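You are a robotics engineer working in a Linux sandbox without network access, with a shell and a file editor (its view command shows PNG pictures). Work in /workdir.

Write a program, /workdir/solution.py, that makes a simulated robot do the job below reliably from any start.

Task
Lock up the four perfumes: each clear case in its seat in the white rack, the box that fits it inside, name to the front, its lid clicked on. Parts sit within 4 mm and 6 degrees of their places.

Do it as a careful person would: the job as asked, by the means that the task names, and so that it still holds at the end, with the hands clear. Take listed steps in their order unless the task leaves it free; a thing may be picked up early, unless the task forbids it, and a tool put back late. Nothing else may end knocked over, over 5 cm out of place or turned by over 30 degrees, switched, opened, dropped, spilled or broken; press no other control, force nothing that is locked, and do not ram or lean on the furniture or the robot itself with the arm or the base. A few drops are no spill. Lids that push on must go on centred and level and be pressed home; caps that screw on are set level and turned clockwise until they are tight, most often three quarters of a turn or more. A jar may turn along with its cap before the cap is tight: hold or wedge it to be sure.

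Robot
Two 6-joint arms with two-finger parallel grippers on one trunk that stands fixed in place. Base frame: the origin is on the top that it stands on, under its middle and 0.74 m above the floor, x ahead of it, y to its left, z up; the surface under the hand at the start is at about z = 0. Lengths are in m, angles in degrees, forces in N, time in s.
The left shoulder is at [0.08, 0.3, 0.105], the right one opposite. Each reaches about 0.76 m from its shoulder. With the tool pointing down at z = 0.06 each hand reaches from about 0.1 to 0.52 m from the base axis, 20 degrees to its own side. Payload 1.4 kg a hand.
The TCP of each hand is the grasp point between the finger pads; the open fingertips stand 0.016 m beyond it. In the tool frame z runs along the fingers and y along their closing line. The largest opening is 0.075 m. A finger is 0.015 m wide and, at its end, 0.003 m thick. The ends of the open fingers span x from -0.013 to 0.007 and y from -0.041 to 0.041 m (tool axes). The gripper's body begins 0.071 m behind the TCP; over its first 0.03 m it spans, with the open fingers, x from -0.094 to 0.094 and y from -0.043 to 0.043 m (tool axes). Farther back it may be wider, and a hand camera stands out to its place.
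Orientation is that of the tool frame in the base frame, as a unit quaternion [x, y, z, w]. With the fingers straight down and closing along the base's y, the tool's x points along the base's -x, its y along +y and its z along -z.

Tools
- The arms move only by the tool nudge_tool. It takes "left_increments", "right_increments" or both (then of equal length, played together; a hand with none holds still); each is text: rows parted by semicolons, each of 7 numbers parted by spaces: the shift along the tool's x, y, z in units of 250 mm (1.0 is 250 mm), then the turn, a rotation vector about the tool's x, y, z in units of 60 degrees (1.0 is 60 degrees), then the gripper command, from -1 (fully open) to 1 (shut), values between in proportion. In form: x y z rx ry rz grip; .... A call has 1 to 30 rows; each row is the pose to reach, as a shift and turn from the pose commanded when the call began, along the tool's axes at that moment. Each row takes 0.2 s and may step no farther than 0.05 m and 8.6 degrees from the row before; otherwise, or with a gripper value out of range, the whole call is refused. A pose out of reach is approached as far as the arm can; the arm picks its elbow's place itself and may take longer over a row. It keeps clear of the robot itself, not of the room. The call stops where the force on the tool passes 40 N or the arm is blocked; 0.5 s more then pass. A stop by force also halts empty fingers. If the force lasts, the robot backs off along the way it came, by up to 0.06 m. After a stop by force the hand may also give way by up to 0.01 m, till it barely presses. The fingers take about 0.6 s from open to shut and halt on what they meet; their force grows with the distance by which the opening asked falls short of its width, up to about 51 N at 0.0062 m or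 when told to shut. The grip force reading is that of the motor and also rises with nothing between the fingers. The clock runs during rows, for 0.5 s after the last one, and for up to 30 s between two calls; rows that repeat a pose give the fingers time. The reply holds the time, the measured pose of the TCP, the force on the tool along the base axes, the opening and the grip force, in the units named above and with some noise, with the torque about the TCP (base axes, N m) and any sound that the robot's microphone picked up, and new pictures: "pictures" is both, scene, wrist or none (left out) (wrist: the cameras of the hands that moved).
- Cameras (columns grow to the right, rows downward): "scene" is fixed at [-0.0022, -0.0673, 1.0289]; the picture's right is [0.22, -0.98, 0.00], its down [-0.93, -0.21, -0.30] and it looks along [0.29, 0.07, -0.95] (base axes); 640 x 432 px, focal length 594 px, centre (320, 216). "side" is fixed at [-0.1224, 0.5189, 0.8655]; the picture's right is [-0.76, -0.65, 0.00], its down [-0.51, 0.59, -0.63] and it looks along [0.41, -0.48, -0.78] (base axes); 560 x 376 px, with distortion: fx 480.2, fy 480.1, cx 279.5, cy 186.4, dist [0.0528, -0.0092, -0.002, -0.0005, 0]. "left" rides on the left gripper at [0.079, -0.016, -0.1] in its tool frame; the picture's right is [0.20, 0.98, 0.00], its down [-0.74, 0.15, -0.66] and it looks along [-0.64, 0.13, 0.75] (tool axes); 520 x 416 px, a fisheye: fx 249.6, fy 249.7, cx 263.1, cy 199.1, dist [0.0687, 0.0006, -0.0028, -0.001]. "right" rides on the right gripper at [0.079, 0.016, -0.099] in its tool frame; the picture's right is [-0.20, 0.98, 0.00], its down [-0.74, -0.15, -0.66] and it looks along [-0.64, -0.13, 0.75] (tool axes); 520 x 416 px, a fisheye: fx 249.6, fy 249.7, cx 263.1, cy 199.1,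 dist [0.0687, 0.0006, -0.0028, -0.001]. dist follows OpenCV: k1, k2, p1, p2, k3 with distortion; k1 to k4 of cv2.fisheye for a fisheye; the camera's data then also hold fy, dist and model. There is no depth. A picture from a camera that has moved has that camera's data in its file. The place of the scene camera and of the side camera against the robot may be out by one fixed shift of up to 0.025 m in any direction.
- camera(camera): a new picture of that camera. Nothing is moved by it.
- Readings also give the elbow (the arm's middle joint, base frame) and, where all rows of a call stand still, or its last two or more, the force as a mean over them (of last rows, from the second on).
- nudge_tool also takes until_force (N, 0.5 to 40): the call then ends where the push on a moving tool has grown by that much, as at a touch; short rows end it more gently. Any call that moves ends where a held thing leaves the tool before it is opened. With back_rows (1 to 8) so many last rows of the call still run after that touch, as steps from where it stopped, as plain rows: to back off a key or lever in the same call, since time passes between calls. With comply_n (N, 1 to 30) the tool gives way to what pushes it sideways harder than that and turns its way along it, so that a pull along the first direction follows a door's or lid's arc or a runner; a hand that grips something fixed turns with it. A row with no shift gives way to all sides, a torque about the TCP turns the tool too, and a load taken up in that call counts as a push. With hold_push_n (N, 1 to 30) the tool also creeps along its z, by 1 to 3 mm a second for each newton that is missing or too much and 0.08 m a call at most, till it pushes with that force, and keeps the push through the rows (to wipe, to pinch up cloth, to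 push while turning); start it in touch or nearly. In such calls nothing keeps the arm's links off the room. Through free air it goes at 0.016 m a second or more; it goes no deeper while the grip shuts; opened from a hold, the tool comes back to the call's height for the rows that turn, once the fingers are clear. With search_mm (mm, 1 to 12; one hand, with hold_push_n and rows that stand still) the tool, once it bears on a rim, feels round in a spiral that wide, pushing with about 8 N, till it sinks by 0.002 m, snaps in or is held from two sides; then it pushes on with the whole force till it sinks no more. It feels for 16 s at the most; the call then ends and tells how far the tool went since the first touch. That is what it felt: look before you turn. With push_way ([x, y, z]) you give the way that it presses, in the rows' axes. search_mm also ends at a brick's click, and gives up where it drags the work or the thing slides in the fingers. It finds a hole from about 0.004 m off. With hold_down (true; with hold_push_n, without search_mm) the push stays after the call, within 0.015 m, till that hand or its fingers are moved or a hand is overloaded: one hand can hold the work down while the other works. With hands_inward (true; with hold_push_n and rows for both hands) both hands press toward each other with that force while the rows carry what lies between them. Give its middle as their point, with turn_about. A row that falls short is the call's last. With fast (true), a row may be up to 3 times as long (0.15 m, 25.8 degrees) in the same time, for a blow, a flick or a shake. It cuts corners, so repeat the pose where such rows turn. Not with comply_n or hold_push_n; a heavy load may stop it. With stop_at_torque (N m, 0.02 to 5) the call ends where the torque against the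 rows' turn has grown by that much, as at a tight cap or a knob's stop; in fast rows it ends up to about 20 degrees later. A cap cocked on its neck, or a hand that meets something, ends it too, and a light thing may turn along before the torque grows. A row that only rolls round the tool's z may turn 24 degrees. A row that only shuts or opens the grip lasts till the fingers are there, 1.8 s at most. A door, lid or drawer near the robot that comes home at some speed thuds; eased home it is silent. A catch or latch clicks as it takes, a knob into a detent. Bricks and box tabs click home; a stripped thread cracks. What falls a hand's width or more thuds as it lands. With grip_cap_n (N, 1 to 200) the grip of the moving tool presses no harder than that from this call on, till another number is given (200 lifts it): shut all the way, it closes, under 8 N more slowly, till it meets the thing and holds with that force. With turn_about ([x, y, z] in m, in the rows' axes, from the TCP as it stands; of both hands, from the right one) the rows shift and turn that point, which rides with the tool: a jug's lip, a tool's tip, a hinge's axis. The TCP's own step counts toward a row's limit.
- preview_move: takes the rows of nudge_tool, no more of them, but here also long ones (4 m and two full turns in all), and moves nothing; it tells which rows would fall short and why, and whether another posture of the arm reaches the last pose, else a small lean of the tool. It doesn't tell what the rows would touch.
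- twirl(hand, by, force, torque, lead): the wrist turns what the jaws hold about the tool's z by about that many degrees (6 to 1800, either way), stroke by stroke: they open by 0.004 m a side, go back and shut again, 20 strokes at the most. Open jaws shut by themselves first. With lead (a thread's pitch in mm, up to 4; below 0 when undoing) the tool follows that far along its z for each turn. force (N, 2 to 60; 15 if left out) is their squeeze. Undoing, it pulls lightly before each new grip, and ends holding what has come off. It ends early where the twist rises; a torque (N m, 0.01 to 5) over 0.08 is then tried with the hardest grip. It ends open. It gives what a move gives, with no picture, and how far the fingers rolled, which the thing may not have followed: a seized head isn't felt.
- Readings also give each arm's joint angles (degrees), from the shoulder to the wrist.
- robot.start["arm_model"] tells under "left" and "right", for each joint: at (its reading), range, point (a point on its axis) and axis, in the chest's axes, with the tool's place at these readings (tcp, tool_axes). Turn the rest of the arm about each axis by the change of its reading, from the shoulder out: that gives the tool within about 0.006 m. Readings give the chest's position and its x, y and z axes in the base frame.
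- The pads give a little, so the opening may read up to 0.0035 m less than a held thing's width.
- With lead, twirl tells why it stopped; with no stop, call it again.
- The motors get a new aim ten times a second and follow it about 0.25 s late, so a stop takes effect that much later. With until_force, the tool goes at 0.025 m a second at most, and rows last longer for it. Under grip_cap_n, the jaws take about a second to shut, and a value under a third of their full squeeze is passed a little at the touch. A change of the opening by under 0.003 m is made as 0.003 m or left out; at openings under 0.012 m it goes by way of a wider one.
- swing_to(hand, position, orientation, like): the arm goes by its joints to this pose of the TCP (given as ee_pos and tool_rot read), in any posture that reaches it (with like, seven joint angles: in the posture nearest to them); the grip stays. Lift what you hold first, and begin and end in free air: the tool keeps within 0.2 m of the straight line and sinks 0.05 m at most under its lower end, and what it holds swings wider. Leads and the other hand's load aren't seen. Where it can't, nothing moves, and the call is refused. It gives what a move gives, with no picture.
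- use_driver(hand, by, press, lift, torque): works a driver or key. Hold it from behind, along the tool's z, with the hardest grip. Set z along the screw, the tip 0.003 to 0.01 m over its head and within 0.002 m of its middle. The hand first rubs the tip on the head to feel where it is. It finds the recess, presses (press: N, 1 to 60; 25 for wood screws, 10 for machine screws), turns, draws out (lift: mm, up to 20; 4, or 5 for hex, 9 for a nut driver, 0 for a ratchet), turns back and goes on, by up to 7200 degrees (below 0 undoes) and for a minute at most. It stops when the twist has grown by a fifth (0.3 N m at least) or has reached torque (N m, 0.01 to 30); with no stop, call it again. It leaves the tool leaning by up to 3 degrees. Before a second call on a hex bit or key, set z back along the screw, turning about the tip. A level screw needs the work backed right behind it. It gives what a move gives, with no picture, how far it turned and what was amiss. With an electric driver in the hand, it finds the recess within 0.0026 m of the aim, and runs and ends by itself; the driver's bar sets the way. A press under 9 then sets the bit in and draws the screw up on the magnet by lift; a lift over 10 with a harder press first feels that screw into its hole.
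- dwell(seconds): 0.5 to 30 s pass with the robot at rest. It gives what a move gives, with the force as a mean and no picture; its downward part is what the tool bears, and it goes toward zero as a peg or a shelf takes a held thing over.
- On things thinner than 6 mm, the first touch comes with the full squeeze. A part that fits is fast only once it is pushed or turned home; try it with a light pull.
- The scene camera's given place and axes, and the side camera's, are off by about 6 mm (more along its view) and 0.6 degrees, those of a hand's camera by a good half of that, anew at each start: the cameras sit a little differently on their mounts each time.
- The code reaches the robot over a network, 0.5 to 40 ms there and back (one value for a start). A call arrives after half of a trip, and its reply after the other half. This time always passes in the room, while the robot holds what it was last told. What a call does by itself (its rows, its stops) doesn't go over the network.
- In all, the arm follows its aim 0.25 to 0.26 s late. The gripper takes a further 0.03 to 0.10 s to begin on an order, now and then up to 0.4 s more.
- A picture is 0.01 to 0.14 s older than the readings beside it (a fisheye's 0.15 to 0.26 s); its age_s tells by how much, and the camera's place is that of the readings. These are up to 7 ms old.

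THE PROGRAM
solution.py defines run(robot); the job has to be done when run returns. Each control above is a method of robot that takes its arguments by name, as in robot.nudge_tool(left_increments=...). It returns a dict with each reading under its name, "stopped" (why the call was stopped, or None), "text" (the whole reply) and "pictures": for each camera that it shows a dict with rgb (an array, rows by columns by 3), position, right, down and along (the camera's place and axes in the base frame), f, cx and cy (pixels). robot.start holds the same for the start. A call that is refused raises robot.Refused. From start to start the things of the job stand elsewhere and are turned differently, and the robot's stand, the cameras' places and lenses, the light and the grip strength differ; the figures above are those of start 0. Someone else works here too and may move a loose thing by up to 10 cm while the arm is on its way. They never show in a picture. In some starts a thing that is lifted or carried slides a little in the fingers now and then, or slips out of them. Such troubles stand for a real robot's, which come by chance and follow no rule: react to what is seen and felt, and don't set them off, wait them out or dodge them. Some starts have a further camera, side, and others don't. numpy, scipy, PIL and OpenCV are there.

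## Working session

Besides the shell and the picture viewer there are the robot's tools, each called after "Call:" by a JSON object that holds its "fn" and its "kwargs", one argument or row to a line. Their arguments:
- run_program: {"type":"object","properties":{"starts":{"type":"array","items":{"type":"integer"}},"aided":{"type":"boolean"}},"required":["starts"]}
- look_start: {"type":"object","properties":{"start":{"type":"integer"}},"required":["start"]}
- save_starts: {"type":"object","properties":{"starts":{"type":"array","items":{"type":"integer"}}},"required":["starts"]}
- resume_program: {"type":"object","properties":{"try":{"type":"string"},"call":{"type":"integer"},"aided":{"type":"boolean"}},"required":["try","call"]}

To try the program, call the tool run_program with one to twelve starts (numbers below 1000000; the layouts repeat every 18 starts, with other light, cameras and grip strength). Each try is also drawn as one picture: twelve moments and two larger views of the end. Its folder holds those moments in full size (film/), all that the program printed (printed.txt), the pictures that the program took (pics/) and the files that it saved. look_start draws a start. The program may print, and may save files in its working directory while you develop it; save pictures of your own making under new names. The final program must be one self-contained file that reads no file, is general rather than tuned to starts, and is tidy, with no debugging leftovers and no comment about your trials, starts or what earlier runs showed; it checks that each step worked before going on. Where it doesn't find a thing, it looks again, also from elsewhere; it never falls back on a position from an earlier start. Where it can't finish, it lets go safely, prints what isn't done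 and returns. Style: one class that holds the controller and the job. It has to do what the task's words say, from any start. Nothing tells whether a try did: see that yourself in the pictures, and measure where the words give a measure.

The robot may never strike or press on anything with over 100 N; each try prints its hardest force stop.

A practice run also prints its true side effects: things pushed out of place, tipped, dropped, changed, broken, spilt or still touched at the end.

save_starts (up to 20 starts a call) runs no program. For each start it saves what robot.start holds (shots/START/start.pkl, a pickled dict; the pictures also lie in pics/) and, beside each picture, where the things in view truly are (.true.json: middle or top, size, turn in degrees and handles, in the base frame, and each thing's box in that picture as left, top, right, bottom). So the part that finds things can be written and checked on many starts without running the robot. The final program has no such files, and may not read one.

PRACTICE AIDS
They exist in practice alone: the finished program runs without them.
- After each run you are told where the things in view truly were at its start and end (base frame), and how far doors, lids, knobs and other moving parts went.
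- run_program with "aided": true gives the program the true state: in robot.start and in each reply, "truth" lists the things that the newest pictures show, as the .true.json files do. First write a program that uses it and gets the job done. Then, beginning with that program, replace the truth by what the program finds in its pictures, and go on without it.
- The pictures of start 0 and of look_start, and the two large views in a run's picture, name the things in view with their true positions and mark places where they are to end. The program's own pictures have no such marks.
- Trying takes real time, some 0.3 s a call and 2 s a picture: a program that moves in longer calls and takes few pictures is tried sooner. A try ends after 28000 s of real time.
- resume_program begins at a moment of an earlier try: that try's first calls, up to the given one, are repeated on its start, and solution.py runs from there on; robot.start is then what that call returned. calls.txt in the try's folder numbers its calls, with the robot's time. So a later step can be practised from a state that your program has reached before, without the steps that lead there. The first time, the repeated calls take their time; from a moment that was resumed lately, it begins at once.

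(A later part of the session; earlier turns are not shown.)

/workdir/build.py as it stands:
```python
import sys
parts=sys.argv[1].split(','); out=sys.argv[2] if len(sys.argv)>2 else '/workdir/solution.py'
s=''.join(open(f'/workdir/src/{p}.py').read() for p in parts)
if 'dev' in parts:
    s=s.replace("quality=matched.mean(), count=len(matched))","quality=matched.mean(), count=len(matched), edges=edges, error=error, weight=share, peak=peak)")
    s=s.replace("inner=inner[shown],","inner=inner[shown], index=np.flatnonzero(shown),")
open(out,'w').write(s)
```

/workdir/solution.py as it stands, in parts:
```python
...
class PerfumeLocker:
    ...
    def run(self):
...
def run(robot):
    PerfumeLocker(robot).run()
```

View /workdir/v/fronts041.png

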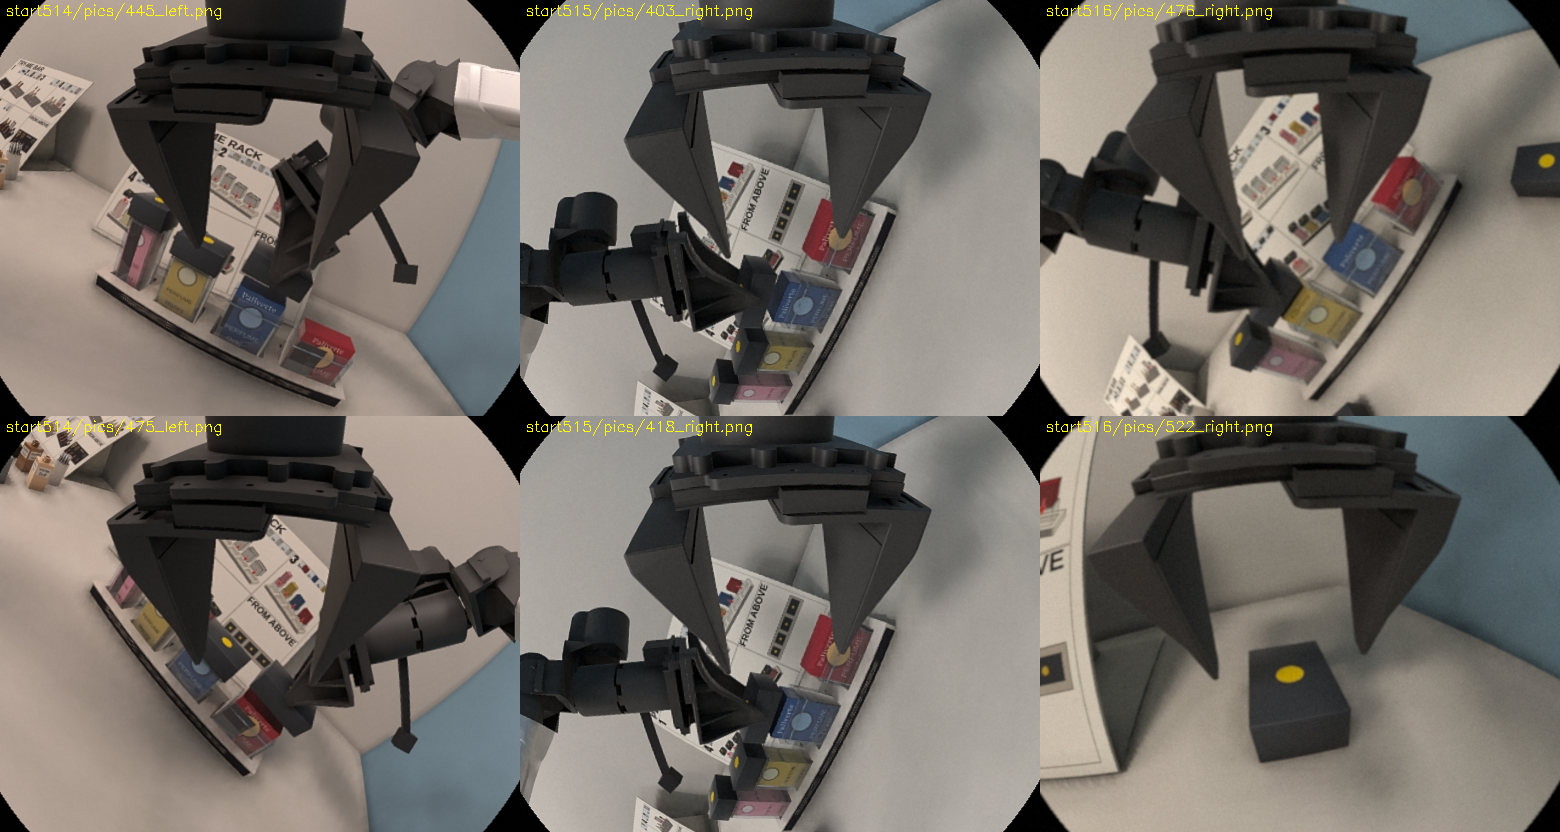

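```bash
cd /workdir && cat src/p2b.py
```

```text
    # ------------------------------------------------------------------ finding things

    def camera_pose(self, picture):
        return self.hand_pose(picture.hand, picture.q) @ self.arms[picture.hand].camera

    def recall(self, hand, state):
        """Sets the filter's arm to the readings and play of an earlier moment."""
        self.arm_moved(hand, [state.q])
        self.arms[hand].side = state.side

    def revisit(self, pictures, step):
        """Applies a step to earlier pictures, each with its arm as it was then, till one gives True."""
        now = {hand: SimpleNamespace(q=arm.q, side=arm.side) for hand, arm in self.arms.items()}
        try:
            for picture in pictures:
                self.recall(picture.hand, picture)
                if step(picture) is True:
                    return True
            return False
        finally:
            for hand, state in now.items():
                self.recall(hand, state)

    @staticmethod
    def merit(thing, fit):
        """By how many edge points a fit is better than one that merely convinces."""
        if fit is None or fit.count < 15:
            return -1
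        return (fit.quality - (0.6 if thing.kind in ('case', 'rack') or thing.parent else 0.7)) * fit.count - 4

    def refit(self, picture, thing, scale):
        """Fits a thing with this multiple of its slack.

        A held thing may have slid down; a nearly square one on the table is tried both ways round.
        """
        fit = self.measure(picture, thing, scale * self.slack(thing))
        if scale > 1 and thing.parent in SIDE:
            slid = [self.measure(picture, thing, 2 * self.slack(thing), drop) for drop in (0.008, 0.016)]
            return max([fit, *slid], key=lambda f: self.merit(thing, f))
        if thing.quarter is not None and thing.parent is None:
            self.relabel(thing, thing.quarter)
            other = self.measure(picture, thing, scale * self.slack(thing))
            merits, turned = np.maximum([self.merit(thing, f) for f in (fit, other)], 0), np.abs(thing.sides[:, 0, 0]) > 0.5
            thing.marks += 0.1 * merits[turned.astype(int)]
            if turned[thing.marks.argmax()]:
                return other
            self.relabel(thing, inv(thing.quarter))
        return fit

    def track(self, picture, watched=()):
        """Updates the filter from all known things in a picture and returns their fits.

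        The watched things are those that may have shifted.
        """
        fits, first, camera = {}, True, inv(self.camera_pose(picture))
        things = [t for t in self.things.values() if t.found and t.kind != 'leaflet' and t.name not in picture.used]
        rank = {t.name: len(self.edges_in_view(picture, t, camera @ self.pose(t.name)).J) * (0.4 if t.kind == 'case' else 1)
                for t in things}
        for thing in sorted(things, key=lambda t: (t.name in watched, t.parent in SIDE, -rank[t.name])):
            for scale in (0.4,) if thing.name not in watched else (1,) if thing.parent == OTHER[picture.hand] else (1, 4):
                fit = fits[thing.name] = self.refit(picture, thing, scale)
                if self.merit(thing, fit) >= 0 or scale == 1 and self.bears_out(picture, thing, fit):
                    break
            else:
                continue
            if self.surprise(picture, thing, fit) > 4:
                if first and thing.parent not in SIDE:
                    self.loosen((picture.hand, 'stray'), 2 * self.STRAY)
                self.loosen(thing.name, scale * self.slack(thing))
            self.correct(*self.evidence(picture, thing, fit))
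            picture.used.add(thing.name)
            thing.marks += [self.mark_score(thing, picture, fit.pose @ side) for side in thing.sides]
            first = False
        return fits

    def bears_out(self, picture, thing, fit):
        """Whether a faint fit will do, because it shows a held, seated or fallen thing just where it is expected."""
        if not (thing.parent or thing.fallen) or fit is None or fit.count < 25:
            return False
        return fit.quality > (0.45 if fit.count > 100 else 0.5) and self.surprise(picture, thing, fit) < 4

    def surprise(self, picture, thing, fit):
        """How far a fit lies from what the filter expects, in standard deviations."""
        J, residual = self.evidence(picture, thing, fit)
        return np.sqrt(residual @ np.linalg.solve(J @ self.cov @ J.T + np.eye(len(J)), residual))

    def contrast(self, thing, poses, pictures, width):
        """For each pose, how much more the pictures look like the thing just inside its outline than outside."""
        model = thing.outline
        k = np.arange(len(model.points))[::max(1, len(model.points) // 70)]
        corner, line = model.style[k] == CORNER, model.style[k] == LINE
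        out = width * (2 if thing.kind == 'leaflet' else 1) * (model.b[k] + model.a[k] * corner[:, None])
        probes = np.vstack([model.points[k] - out * ~line[:, None], model.points[k] + out * (1 + line[:, None] / 2),
                            model.points[k] - 1.5 * out]).astype(np.float32)
        total, count = np.zeros(len(poses)), np.zeros(len(poses))
        for picture in pictures:
            camera = self.camera_pose(picture)
            local = (inv(camera) @ poses).astype(np.float32)
            sight = inv(local)[:, None, :3, 3] - model.points[k]
            face_a, face_b = (sight * model.a[k]).sum(-1), (sight * model.b[k]).sum(-1)
            inside, outside, beyond = np.split(self.project(picture, apply(local, probes)), 3, 1)
            shown = np.where(corner, face_a * face_b < 0, face_a >= 0) & self.lookup(picture.free, inside) & self.lookup(picture.free, outside)
            cue = cv2.GaussianBlur(self.cue(picture, thing), (0, 0), 1)
            around = self.lookup(cue, outside)
            step = self.lookup(cue, inside) - np.where(line, (around + self.lookup(cue, beyond)) / 2, around)
            weight = shown * np.clip(0.35 / np.linalg.norm(local[:, :3, 3], axis=1), 0, 1)[:, None] ** 2
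            scale = np.where(line, 0.2, 0.35 if thing.kind == 'case' else 0.6)
            total += (np.clip(step / scale, -0.5, 1) * weight).sum(1)
            count += weight.sum(1)
        return total / (count + 0.15 * len(k))

    def likeness(self, thing, pictures, groups):
        """For each group of points, the share of the pictures in which it looks like the thing."""
        votes, seen = np.zeros((2, *groups.shape[:-2]))
        for picture in pictures:
            pixels = self.project(picture, apply(inv(self.camera_pose(picture)), groups))
            free = self.lookup(picture.free, pixels)
            votes += (free * np.clip(self.lookup(cv2.blur(self.cue(picture, thing), (3, 3)), pixels) / 0.4, 0, 1)).mean(-1)
            seen += free.mean(-1)
        for x, y, size in STAND:
            votes[box_distance(groups.mean(-2), shift(x, y, 0), size) < 0.015] = 0
        return votes / (seen + 0.3)

    def candidates(self, thing, pictures, area, rest, count):
        """The best places (score, pose) for a thing that rests in the given way within an area (x, x, y, y)."""
        x, y = np.meshgrid(np.arange(*area[:2], 0.006), np.arange(*area[2:], 0.006))
        if thing.kind in SIZES:
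            yaws, core, height = np.arange(0, 180, 10) * DEG, 0.6 * thing.size.min(), np.abs(rest[2, :3]) @ thing.size
            core = apply(shift(x, y, 0.2 * height), box_points((core, core, 0.6 * height), (2, 2, 2)))
            share = gaussian_filter(self.likeness(thing, pictures, core), 1.5)
            peak = np.where(share > 0.3, share / np.maximum(cv2.dilate(share, np.ones((7, 7))), 0.3) + 0.3 * share, 0).ravel()
            keep = np.argsort(-peak)[:min(450, (peak > 0.9).sum())]
            x, y = x.ravel()[keep], y.ravel()[keep]
        else:
            x, y, yaws = x.ravel(), y.ravel(), np.arange(-115, -64, 2.5) * DEG
        poses = (shift(x, y, 0)[:, None] @ turn(2, yaws) @ rest).reshape(-1, 4, 4)
        if not len(poses):
            return []
        scores = np.concatenate([self.contrast(thing, poses[k:k + 2000], pictures, 0.004) for k in range(0, len(poses), 2000)])
        found = []
        for _ in range(count):
            pose = poses[scores.argmax()]
            scores[np.linalg.norm(poses[:, :2, 3] - pose[:2, 3], axis=1) < 0.02] = -1
            for size in (1, 0.4):
                dx, dy, angle = self.random.normal(0, size, (3, 120)) * [[0.002], [0.002], [(yaws[1] - yaws[0]) / 2]]
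                near = pose @ inv(rest) @ shift(dx, dy, 0) @ turn(2, angle) @ rest
                fine = self.contrast(thing, near, pictures, 0.0025)
                pose = near[fine.argmax()]
            found.append((fine.max(), pose))
        return sorted(found, key=lambda f: -f[0])

    def tumbled(self, thing, pictures, area):
        """The best poses for a thing that may have come to rest on or against other things."""
        grid = np.stack(np.meshgrid(np.arange(*area[:2], 0.007), np.arange(*area[2:], 0.007), np.arange(0.008, 0.17, 0.007)), -1)
        share, found = self.likeness(thing, pictures, grid[..., None, :]), []
        for other in self.things.values():
            if other.found and other.kind in ('box', 'lid', thing.kind):
                share[box_distance(grid, self.pose(other.name), other.size) < 0.003] = 0
        share, centring = gaussian_filter(share ** 2, 1.5, mode='constant'), shift(0, 0, -thing.size[2] / 2)
        for _ in range(3):
            middle = grid.reshape(-1, 3)[share.argmax()]
            share[np.linalg.norm(grid - middle, axis=-1) < 0.04] = 0
            yaw, slope, roll = self.random.random((3, 4000))
            poses = shift(*middle) @ turn(2, 2 * np.pi * yaw) @ turn(0, np.arccos(2 * slope - 1)) @ turn(2, np.pi * roll)
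            for size in 0.72 ** np.arange(8):
                step = self.random.normal(0, size * spread(0.008, 15), (len(poses), 6)).T
                poses = poses @ shift(*step[:3]) @ turn(0, step[3]) @ turn(1, step[4]) @ turn(2, step[5])
                sunk = np.abs(poses[:, 2, :3]) @ thing.size / 2 - poses[:, 2, 3]
                scores = self.contrast(thing, poses @ centring, pictures, 0.002 + 0.004 * size) - 20 * np.clip(sunk, 0, None)
                poses = np.repeat(poses[np.argsort(-scores)[:int(5 + 60 * size)]], 20, 0)
            found.append(poses[0] @ centring)
        alike = [t for t in self.things.values() if t.found and t.kind == thing.kind]
        return [pose for pose in found if not any(self.overlap(thing, pose, t, self.pose(t.name)) for t in alike)]

    def find_fingers(self, pictures):
        """Corrects the camera's place on a hand by the open fingertips, which stay dark in all of its pictures."""
        arm, seen = self.arms[pictures[0].hand], []
        image = cv2.resize(np.max([p.rgb.max(2) for p in pictures], 0), None, fx=4, fy=4, interpolation=cv2.INTER_CUBIC)

        def pixels(offset):
            return 4 * self.project(pictures[0], apply(inv(arm.camera), FINGERTIPS + offset)) + 1.5

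        for u, v in pixels(0).astype(int) - 90:
            window = image[v:v + 220, u:u + 180]
            _, parts = cv2.connectedComponents((window < np.percentile(window, [3, 70]).mean()).astype(np.uint8))
            rows, columns = np.nonzero(parts == np.bincount(parts[-1], parts[-1] > 0).argmax())
            seen.append((u + columns[rows < rows.min() + 8].mean(), v + rows.min()))
        best = least_squares(lambda offset: np.r_[(pixels(offset) - seen).ravel() / 2, offset / 0.004], np.zeros(3))
        if np.abs(best.fun).max() < 5:
            arm.camera = shift(*-best.x) @ arm.camera

    def find_rack(self, picture):
        """Finds the rack in a picture, which also shows the main errors of that arm."""
        rack, fits = self.things['rack'], []
        _, J = self.relative(picture.hand, None)
        for _, pose in self.candidates(rack, [picture], (0.25, 0.5, -0.18, 0.19), np.eye(4), 4):
            camera = adjoint(inv(pose)) @ J
            cov = 0.2 * camera @ self.cov @ camera.T + np.diag(spread(0.004, 1.5) ** 2)
            fits.append(self.fit(picture, rack, inv(self.camera_pose(picture)) @ pose, cov))
        fit = max(filter(None, fits), key=lambda f: f.quality, default=None)
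        if fit is None or fit.count < 180 or fit.quality < 0.8:
            return False
        if not rack.found:
            seen = self.camera_pose(picture) @ fit.pose
            self.reset('rack', None, shift(*seen[:2, 3], 0) @ turn(2, np.arctan2(seen[1, 0], seen[0, 0])),
                       spread([0.05, 0.05, 0], [0, 0, 10]))
        self.correct(*self.evidence(picture, rack, fit))
        picture.used.add('rack')
        return True

    @staticmethod
    def overlap(thing, pose, other, other_pose):
        return box_distance(apply(pose, box_points(thing.size, (5, 4, 5))), other_pose, other.size).min() < -0.006

    def options(self, thing, pictures, area, rest):
        """The likely places (score, pose) for a thing that no known thing takes up."""
        known = [t for t in self.things.values() if t.found and t.kind != 'leaflet' and thing.kind != 'rack']
        return [(score, pose) for score, pose in self.candidates(thing, pictures, area, rest, 4)
                if score > 0.3 and not any(self.overlap(thing, pose, t, self.pose(t.name)) for t in known)]

    def adopt(self, thing, pose):
        """Begins anew with a thing that was seen at this pose. Only a fall turns it over."""
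        self.reset(thing.name, None, pose, np.zeros(6))
        self.loosen(thing.name, self.slack(thing))
        thing.marks = (0.2 if thing.fallen else 50) * (pose @ thing.sides)[:, 2, 2]

    def find_standing(self, kind, pictures, area):
        """Finds the things of a kind, each in a place of its own."""
        choices = [(0, [])]
        for thing in (t for t in self.things.values() if t.kind == kind):
            options = self.options(thing, pictures, area, np.eye(4))
            choices += [(total + score, chosen + [(thing, pose)]) for total, chosen in choices for score, pose in options
                        if not any(self.overlap(thing, pose, *other) for other in chosen)]
            choices = sorted(choices, key=lambda c: -c[0])[:30]
        for thing, pose in choices[0][1]:
            self.adopt(thing, pose)

    def find_lost(self, thing, pictures, area):
        """Finds a thing that may stand, lie or lean anywhere in an area, or be at its goal. Tells whether it did."""
        ways = rests(thing)[:{'rack': 1, 'case': 6}.get(thing.kind, 3)]
        options = sorted((o for rest in ways for o in self.options(thing, pictures, area, rest)), key=lambda o: -o[0])
        options = [(pose, spread(0.003, 2), 'flat') for _, pose in options[:6]]
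        if thing.kind in SIZES:
            parent, pose, _ = self.goal(thing)
            options.append((self.pose(parent) @ pose, spread(0.005, 4), 'home'))
            options += [(pose, spread(0.004, 4), 'askew') for pose in self.tumbled(thing, pictures, area)]
        scores = []
        for pose, sigma, way in options:
            fits = [self.fit(p, thing, inv(self.camera_pose(p)) @ pose, np.diag(sigma ** 2)) for p in pictures]
            merits = np.array([self.merit(thing, fit) for fit in fits if fit is not None and fit.count >= 25])
            convincing = (merits > 0).sum() >= max(2, len(merits) / 2)
            scores.append((np.maximum(merits, -5) - 4 * (way == 'askew')).sum() if convincing else -np.inf)
        if not np.isfinite(max(scores, default=-np.inf)):
            return False
        pose, sigma, way = options[np.argmax(scores)]
        thing.fallen |= way == 'askew' or (pose @ thing.sides)[:, 2, 2].max() < 0.9
        self.adopt(thing, pose)
        self.loosen(thing.name, sigma * (thing.fallen or way == 'home'))
        if way == 'home':
            thing.marks += 50 * np.trace(thing.sides, axis1=1, axis2=2)  # it got there as it was held
        self.revisit(pictures, lambda picture: self.track(picture, [thing.name]))
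        return True

    def mark_score(self, thing, picture, pose):
        """How well a thing's marks show if it has this pose in the camera's frame; 1 is a clear view.

        A lid has a yellow dot on its top, a box has a disc on its front and a label on its back.
        """
        (w, d, h), score, camera = thing.size, 0, self.camera_pose(picture)

        def patch(face, across, up):
            """The colours on a face's grid of points, where they show, and how good the view is."""
            across, up = np.meshgrid(across, up)
            points = apply(pose @ face, np.dstack([across, 0 * up, up]))
            pixels, middle = self.project(picture, points), points.mean((0, 1))
            shown = self.lookup(picture.free, pixels) & self.unhidden(camera[:3, 3], apply(camera, points), thing)
            view = np.clip((unit(middle) @ (pose @ face)[:3, 1] - 0.15) / 0.4, 0, 1) * min(0.3 / np.linalg.norm(middle), 1)
            return self.lookup(picture.rgb, pixels), shown.all(1), view

        if thing.kind == 'lid':
            colours, shown, view = patch(shift(0, 0, h) @ turn(0, -np.pi / 2), [-0.003, 0.003], [-0.003, 0.003])
            red, _, blue = colours.mean((0, 1))
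            score = (1 if red > 1.6 * blue else -1) * shown.all() * view
        elif thing.kind == 'box':
            across = np.array([-0.4, -0.36, -0.12, -0.04, 0.04, 0.12, 0.36, 0.4]) * w
            for half, (low, high) in enumerate(((DISC * h - 0.22 * w, DISC * h + 0.22 * w), np.multiply(LABEL, h))):
                colours, shown, view = patch(turn(2, half * np.pi) @ shift(0, -d / 2, 0), across, np.arange(low, high, 0.002))
                middle, left, right = (np.log(part.mean(1)) for part in (colours[:, 2:6], colours[:, :2], colours[:, 6:]))
                change = np.minimum(np.linalg.norm(middle - left, axis=1), np.linalg.norm(middle - right, axis=1))
                marked = change ** 2 / (change ** 2 + (0.65 * BOX_COLOURS[thing.index][1]) ** 2) - 0.4
                score += (marked * shown).sum() / 5 * view
        return score

    def orient(self, thing):
        """Turns a thing's frame to match its marks. Returns how sure its top, and a box's front, then are."""
        scores = thing.marks + 0.002 * np.trace(thing.sides, axis1=1, axis2=2)
        self.relabel(thing, thing.sides[scores.argmax()])
        rivals = (thing.sides[:, 2, 2] < 0.5) | (thing.sides[:, 1, 1] < 0.5) & (thing.kind == 'box')
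        return scores.max() - scores[rivals].max(initial=-np.inf)

    def read_survey(self, pictures):
        """Finds everything in pictures from all over the table."""
        own = {hand: [p for p in pictures if p.hand == hand] for hand in SIDE}
        if not all(self.revisit(own[hand], self.find_rack) for hand in SIDE):
            self.things['rack'].found = False
            raise Trouble('the rack is not in sight')
        self.revisit(pictures, self.track)
        for kind, views, area in (('lid', pictures, (0.06, 0.42, -0.42, 0.42)), ('box', own['right'], (0.1, 0.66, -0.52, 0)),
                                  ('case', own['left'], (0.1, 0.66, 0, 0.56))):
            self.find_standing(kind, views, area)
            self.revisit(pictures, self.track)
            for thing in self.things.values():
                if thing.kind == kind and not any(thing.name in p.used for p in pictures):
                    self.reset(thing.name, None, shift(np.mean(area[:2]), np.mean(area[2:]), 0), np.zeros(6))
                    thing.found = False
        x, y = self.pose('rack')[:2, 3]
        _, pose = self.candidates(self.things['leaflet'], pictures, (x + 0.06, x + 0.19, y - 0.1, y + 0.15), np.eye(4), 2)[0]
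        self.reset('leaflet', None, pose, np.zeros(6))
        cases = [self.pose(t.name)[1, 3] for t in self.things.values() if t.kind == 'case' and t.found]
        self.clutter = max(cases, default=0.35) + 0.08
```

```bash
cd /workdir && cat src/dev.py src/dev2.py src/rec.py dbg.sh | cut -c1-200
```

```text
def tname(t):
    k=t['name']
    if k=='perfume rack': return 'rack'
    if k=='perfume rack leaflet': return 'leaflet'
    if k=='perfume box':
        return 'box?'
    if k.endswith('security case'): return k.split()[0]+' case'
    if k.endswith('case lid'): return k.split()[0]+' lid'
def tmap(L):
    out={}
    for t in L:
        n=tname(t)
        if n=='box?': n=SETS[int(np.argmin([np.abs(np.sort(s)-np.sort(t['size'])).sum() for s in SIZES['box']]))]+' box'
        if n: out[n]=t
    return out
def tpose(t): return shift(t['centre'][0],t['centre'][1],t['foot_top_z'][0])@turn(2,t['yaw']*DEG)

import os as _os
np.set_printoptions(precision=1,suppress=True,linewidth=200)
TRUTH={}; MM=spread(.001,1)
def _wrap(name,before=None,after=None):
    fn=getattr(PerfumeLocker,name,None)
    if fn is None: return
    def w(s,*a,**k):
        if before: before(s,*a,**k)
        r=fn(s,*a,**k)
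        if after: after(s,r,*a,**k)
        return r
    setattr(PerfumeLocker,name,w)
def _sn(n): return n[:2]+n.split()[-1][0] if ' ' in n else n[:4]
_OUT=[]
def _say(s,*a): print('[%d %.0fs]'%(s.robot.n,s.reply['t']),*a,file=_OUT[0],flush=True)
def _state(s): return {k:v for k,v in s.__dict__.items() if k not in('robot','survey') and k[0]!='_'}
def _ck(s,*a,**k): _pk.dump((s.robot.pics,_state(s),TRUTH),open('ck_%d.pkl'%s.robot.n,'wb'))
_wrap('handle',before=_ck)
def _pl(s,o,t):
    if o is None: return _say(s,'NO PLAN',t.name)
    g=inv(s.mean[t.name]) if t.parent in SIDE else inv(s.pose(t.name))@o.tool
    if t.parent not in SIDE or (o.stand is None)!=(t.stand is None) or o.stand is not None and not np.allclose(o.stand,t.stand):
        _say(s,'PLAN' if t.parent not in SIDE else ' REPLAN',t.name,o.hand,'w%d t%d half%d'%(o.width*1000,round(np.arctan2(-g[2,0],-g[2,2])/DEG),o.half),'at',s.pose(t.name)[:3,3]*1000,'up%.1f'%s.pose(
_wrap('plan',after=_pl)
_wrap('search',before=lambda s,t:_say(s,'SEARCH',t.name,s.pose(t.name)[:3,3]*1000),after=lambda s,r,t:_say(s,' FOUND',t.name,(s.pose(t.name)@[0,0,t.size[2]/2,1])[:3]*1000,'up%.1f'%s.pose(t.name)[2,2],
_wrap('lower',after=lambda s,r,h,*a,**k:s.arms[h].held or _say(s,' lower short %.1f'%(r*1000),'F',np.array(s.reply[h+'_force'])))
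_wrap('plan_drag',after=lambda s,r,t:_say(s,'DRAG',t.name,r[0],r[1][:3,3]*1000,'z',r[1][:3,2],'way',r[2][:3,3]*1000))
_wrap('find_fingers',before=lambda s,p:setattr(s,'_cam',s.arms[p[0].hand].camera),after=lambda s,r,p:_say(s,'FINGERS',(s._cam-s.arms[p[0].hand].camera)[:3,3]*1000))
_wrap('recheck',after=lambda s,r,t:_say(s,' RECHECK',t.name,t.found,t.done))
_wrap('face',after=lambda s,h,*a:_say(s,' view',s.robot.pics+1,h,(s.pose(h)@s.arms[h].camera)[:3,3]*1000))
_wrap('survey',after=lambda s,r,j:_say(s,'SURVEY missing',[t.name for t in s.lost()],'marks',[round(s.orient(t),1) for t in s.things.values() if t.kind=='box']))
def _tb(s,p,slack=()):
    s._before={n:s.relative(p.hand,n)[0] for n,t in s.things.items() if t.found}
    TRUTH.update(tmap(s.robot.last.get('truth',[])))
    if slack and 'inner' not in p.cues:
        d=_state(s); d['things']={n:SimpleNamespace(**{k:v for k,v in t.__dict__.items() if k!='outline'}) for n,t in s.things.items()}; d.pop('reply')
        with open('states.pkl','ab') as f: _pk.dump((s.robot.pics,s.robot.n,d,slack),f)
def _true(s,n):
    t=s.things[n]; par,pose,depth=s.goal(t); TRUTH.update(tmap(s.robot.last.get('truth',[])))
    if n not in TRUTH or par not in TRUTH: return ''
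    a,b=TRUTH[n],TRUTH[par]; R=turn(2,-b['yaw']*DEG)[:3,:3]
    if par!='rack' and R[1,0]<0: R=turn(2,np.pi)[:3,:3]@R
    v=R@(np.array(a['centre'])-b['centre'])+[0,0,(s.things[par].size[2]-t.size[2])/2]-pose[:3,3]
    if np.abs(v[:2]).max()>.03: return ''
    P=s.pose(par); P=P@turn(2,np.pi) if P[1,0]>0 else P
    e=(inv(P@pose)@s.pose(n)@shift(0,0,t.size[2]/2))[:3,3]-[0,0,t.size[2]/2]
    return ' EST%s TRUE%s y%d t%d/%d'%(e*1000,v*1000,(a['yaw']-b['yaw']+90)%180-90,a['tilt'],b['tilt'])
def _ta(s,fits,p,slack=()):
    if not slack: return
    out=' '.join('%s%s:%d/%d'%('*' if n in slack else '',_sn(n),f.quality*100,f.count)+('' if n in p.used else '!') for n,f in fits.items() if f is not None and (n in slack or n=='rack' or f.quality<.
    for n in slack:
        out+=' d%s'%(to_twist(inv(s._before[n])@s.relative(p.hand,n)[0])/MM)
        if s.things[n].kind in SIZES: out+=_true(s,n)
    _say(s,' pic',s.robot.pics,p.hand[0],out)
_wrap('track',_tb,_ta)
_wrap('set_opening',after=lambda s,r,h,o,**k:o==0 and _say(s,' grip %.1f f%.1f centre %.1f'%(r*1000,s.reply[h+'_finger_force'],s.arms[h].centre*1000)))
def _sb(s,h,c,target,*a): s._e0=s.landing(h,c,target)[0]/MM; s._n0=s.robot.n
def _sa(s,r,h,c,target,*a):
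    e,J,q=s.landing(h,c,target); _say(s,' settle',s._e0[:2],'->',(e/MM)[[0,1,3,4,5]],'n',s.robot.n-s._n0,'h %.1f'%((s.arms[h].q-q)[1]*J[2,1]*1000))
_wrap('settle',_sb,_sa)
def _rel(s,h):
    n=s.arms[h].held
    if not n: return ''
    par,pose,depth=s.goal(s.things[n]); T=inv(s.pose(par)@pose)@s.pose(n)
    if T[0,0]<0: T=turn(2,np.pi)@T
    return to_twist(T)/MM
def _fa(s,r,h,path,pace=.1,halt=True):
    if not halt and s.arms[h].held and abs(_rel(s,h)[:2]).max()<30: _say(s,' moved F',np.array(s.reply[h+'_force']),'rel',_rel(s,h))
_wrap('follow',after=_fa)
_wrap('push',after=lambda s,r,h,pt,f:_say(s,' push',f,'rel',_rel(s,h),'clicked',s.snapped))
def _sda(s,r,h,*a,**k):
    extra=[l for l in s.reply['text'].split('\n') if not l.startswith(('t:','left_','right_','chest','left joints','right joints','stops so','head pan'))]
    if extra: _say(s,' NOTE',extra)
_wrap('send',after=_sda)
def _att(s,step,*a):
    try: step(*a); return True
    except (Trouble,s.robot.Refused,np.linalg.LinAlgError) as e:
        _say(s,'TROUBLE',getattr(a[0],'name',''),repr(e)[:150]); print('T',s.robot.n,getattr(a[0],'name',''),str(e)[:50]); return False
PerfumeLocker.attempt=_att
def run(robot):
    _OUT.append(open('dbg.txt','w')); t0=_tm.time(); rec=Rec(robot); P=PerfumeLocker(rec); TRUTH.update(tmap(robot.start.get('truth',[])))
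    try:
        if robot.start.get('t',1)>0:
            path=open('/workdir/resume.txt').read().strip(); rec.pics,d,T=_pk.load(open(path,'rb')); rec.n=int(path.split('_')[-1][:-4]); TRUTH.update(T)
            for n,t in d['things'].items(): t.outline=P.things[n].outline
            P.__dict__.update(d); P.survey=lambda j:None
        P.run()
    finally: print('calls',rec.n,'pics',rec.pics,'sim %.0f real %.0f cpu %.0f'%(P.reply['t'],_tm.time()-t0,_tm.process_time()))

import pickle as _pk, time as _tm, zlib as _zl
class Rec:
    """dev only: logs every call and reply"""
    def __init__(s, robot):
        s.r=robot; s.start=robot.start; s.Refused=robot.Refused; s.f=open('log.pkl','wb'); s.n=0; s.pics=0
        s.put('start',{},robot.start)
    def put(s,name,kw,rep):
        _pk.dump((name,kw,rep),s.f); s.f.flush()
    def __getattr__(s,name):
        fn=getattr(s.r,name)
        def call(**kw):
            s.n+=1; s.pics+=name=='camera'
            try: rep=fn(**kw)
            except s.Refused as e:
                s.put(name,kw,{'refused':str(e)}); raise
            s.put(name,kw,rep); s.last=rep; return rep
        return call
#!/bin/bash
# dbg.sh run start [from-pattern] : compact log
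f=$(printf "runs/%03d_start%d/dbg.txt" $1 $2)
sed -n "/${3:-SURVEY}/,/${4:-NEVERMORE}/p" $f | grep -v "moved F\|head pan" | uniq | sed -E 's/  +/ /g; s/\[ /[/g; s/np.float64//g; s/ d\[[^]]*\]//' | cut -c1-150
```

```bash
cd /workdir && python3 build.py rec,p0,p1,p2,p2b,p3,p4,p5,dev,dev2 && cat > chk.py <<'EOF'
"""Print a compact end-state verdict from the dev logs of a run."""
import sys, glob, pickle
for d in sorted(glob.glob(f'runs/{int(sys.argv[1]):03d}_start*')):
    print(d, open(d+'/printed.txt').read().strip().replace('\n',' | ')[:600])
EOF
```

```text
(no output)
```

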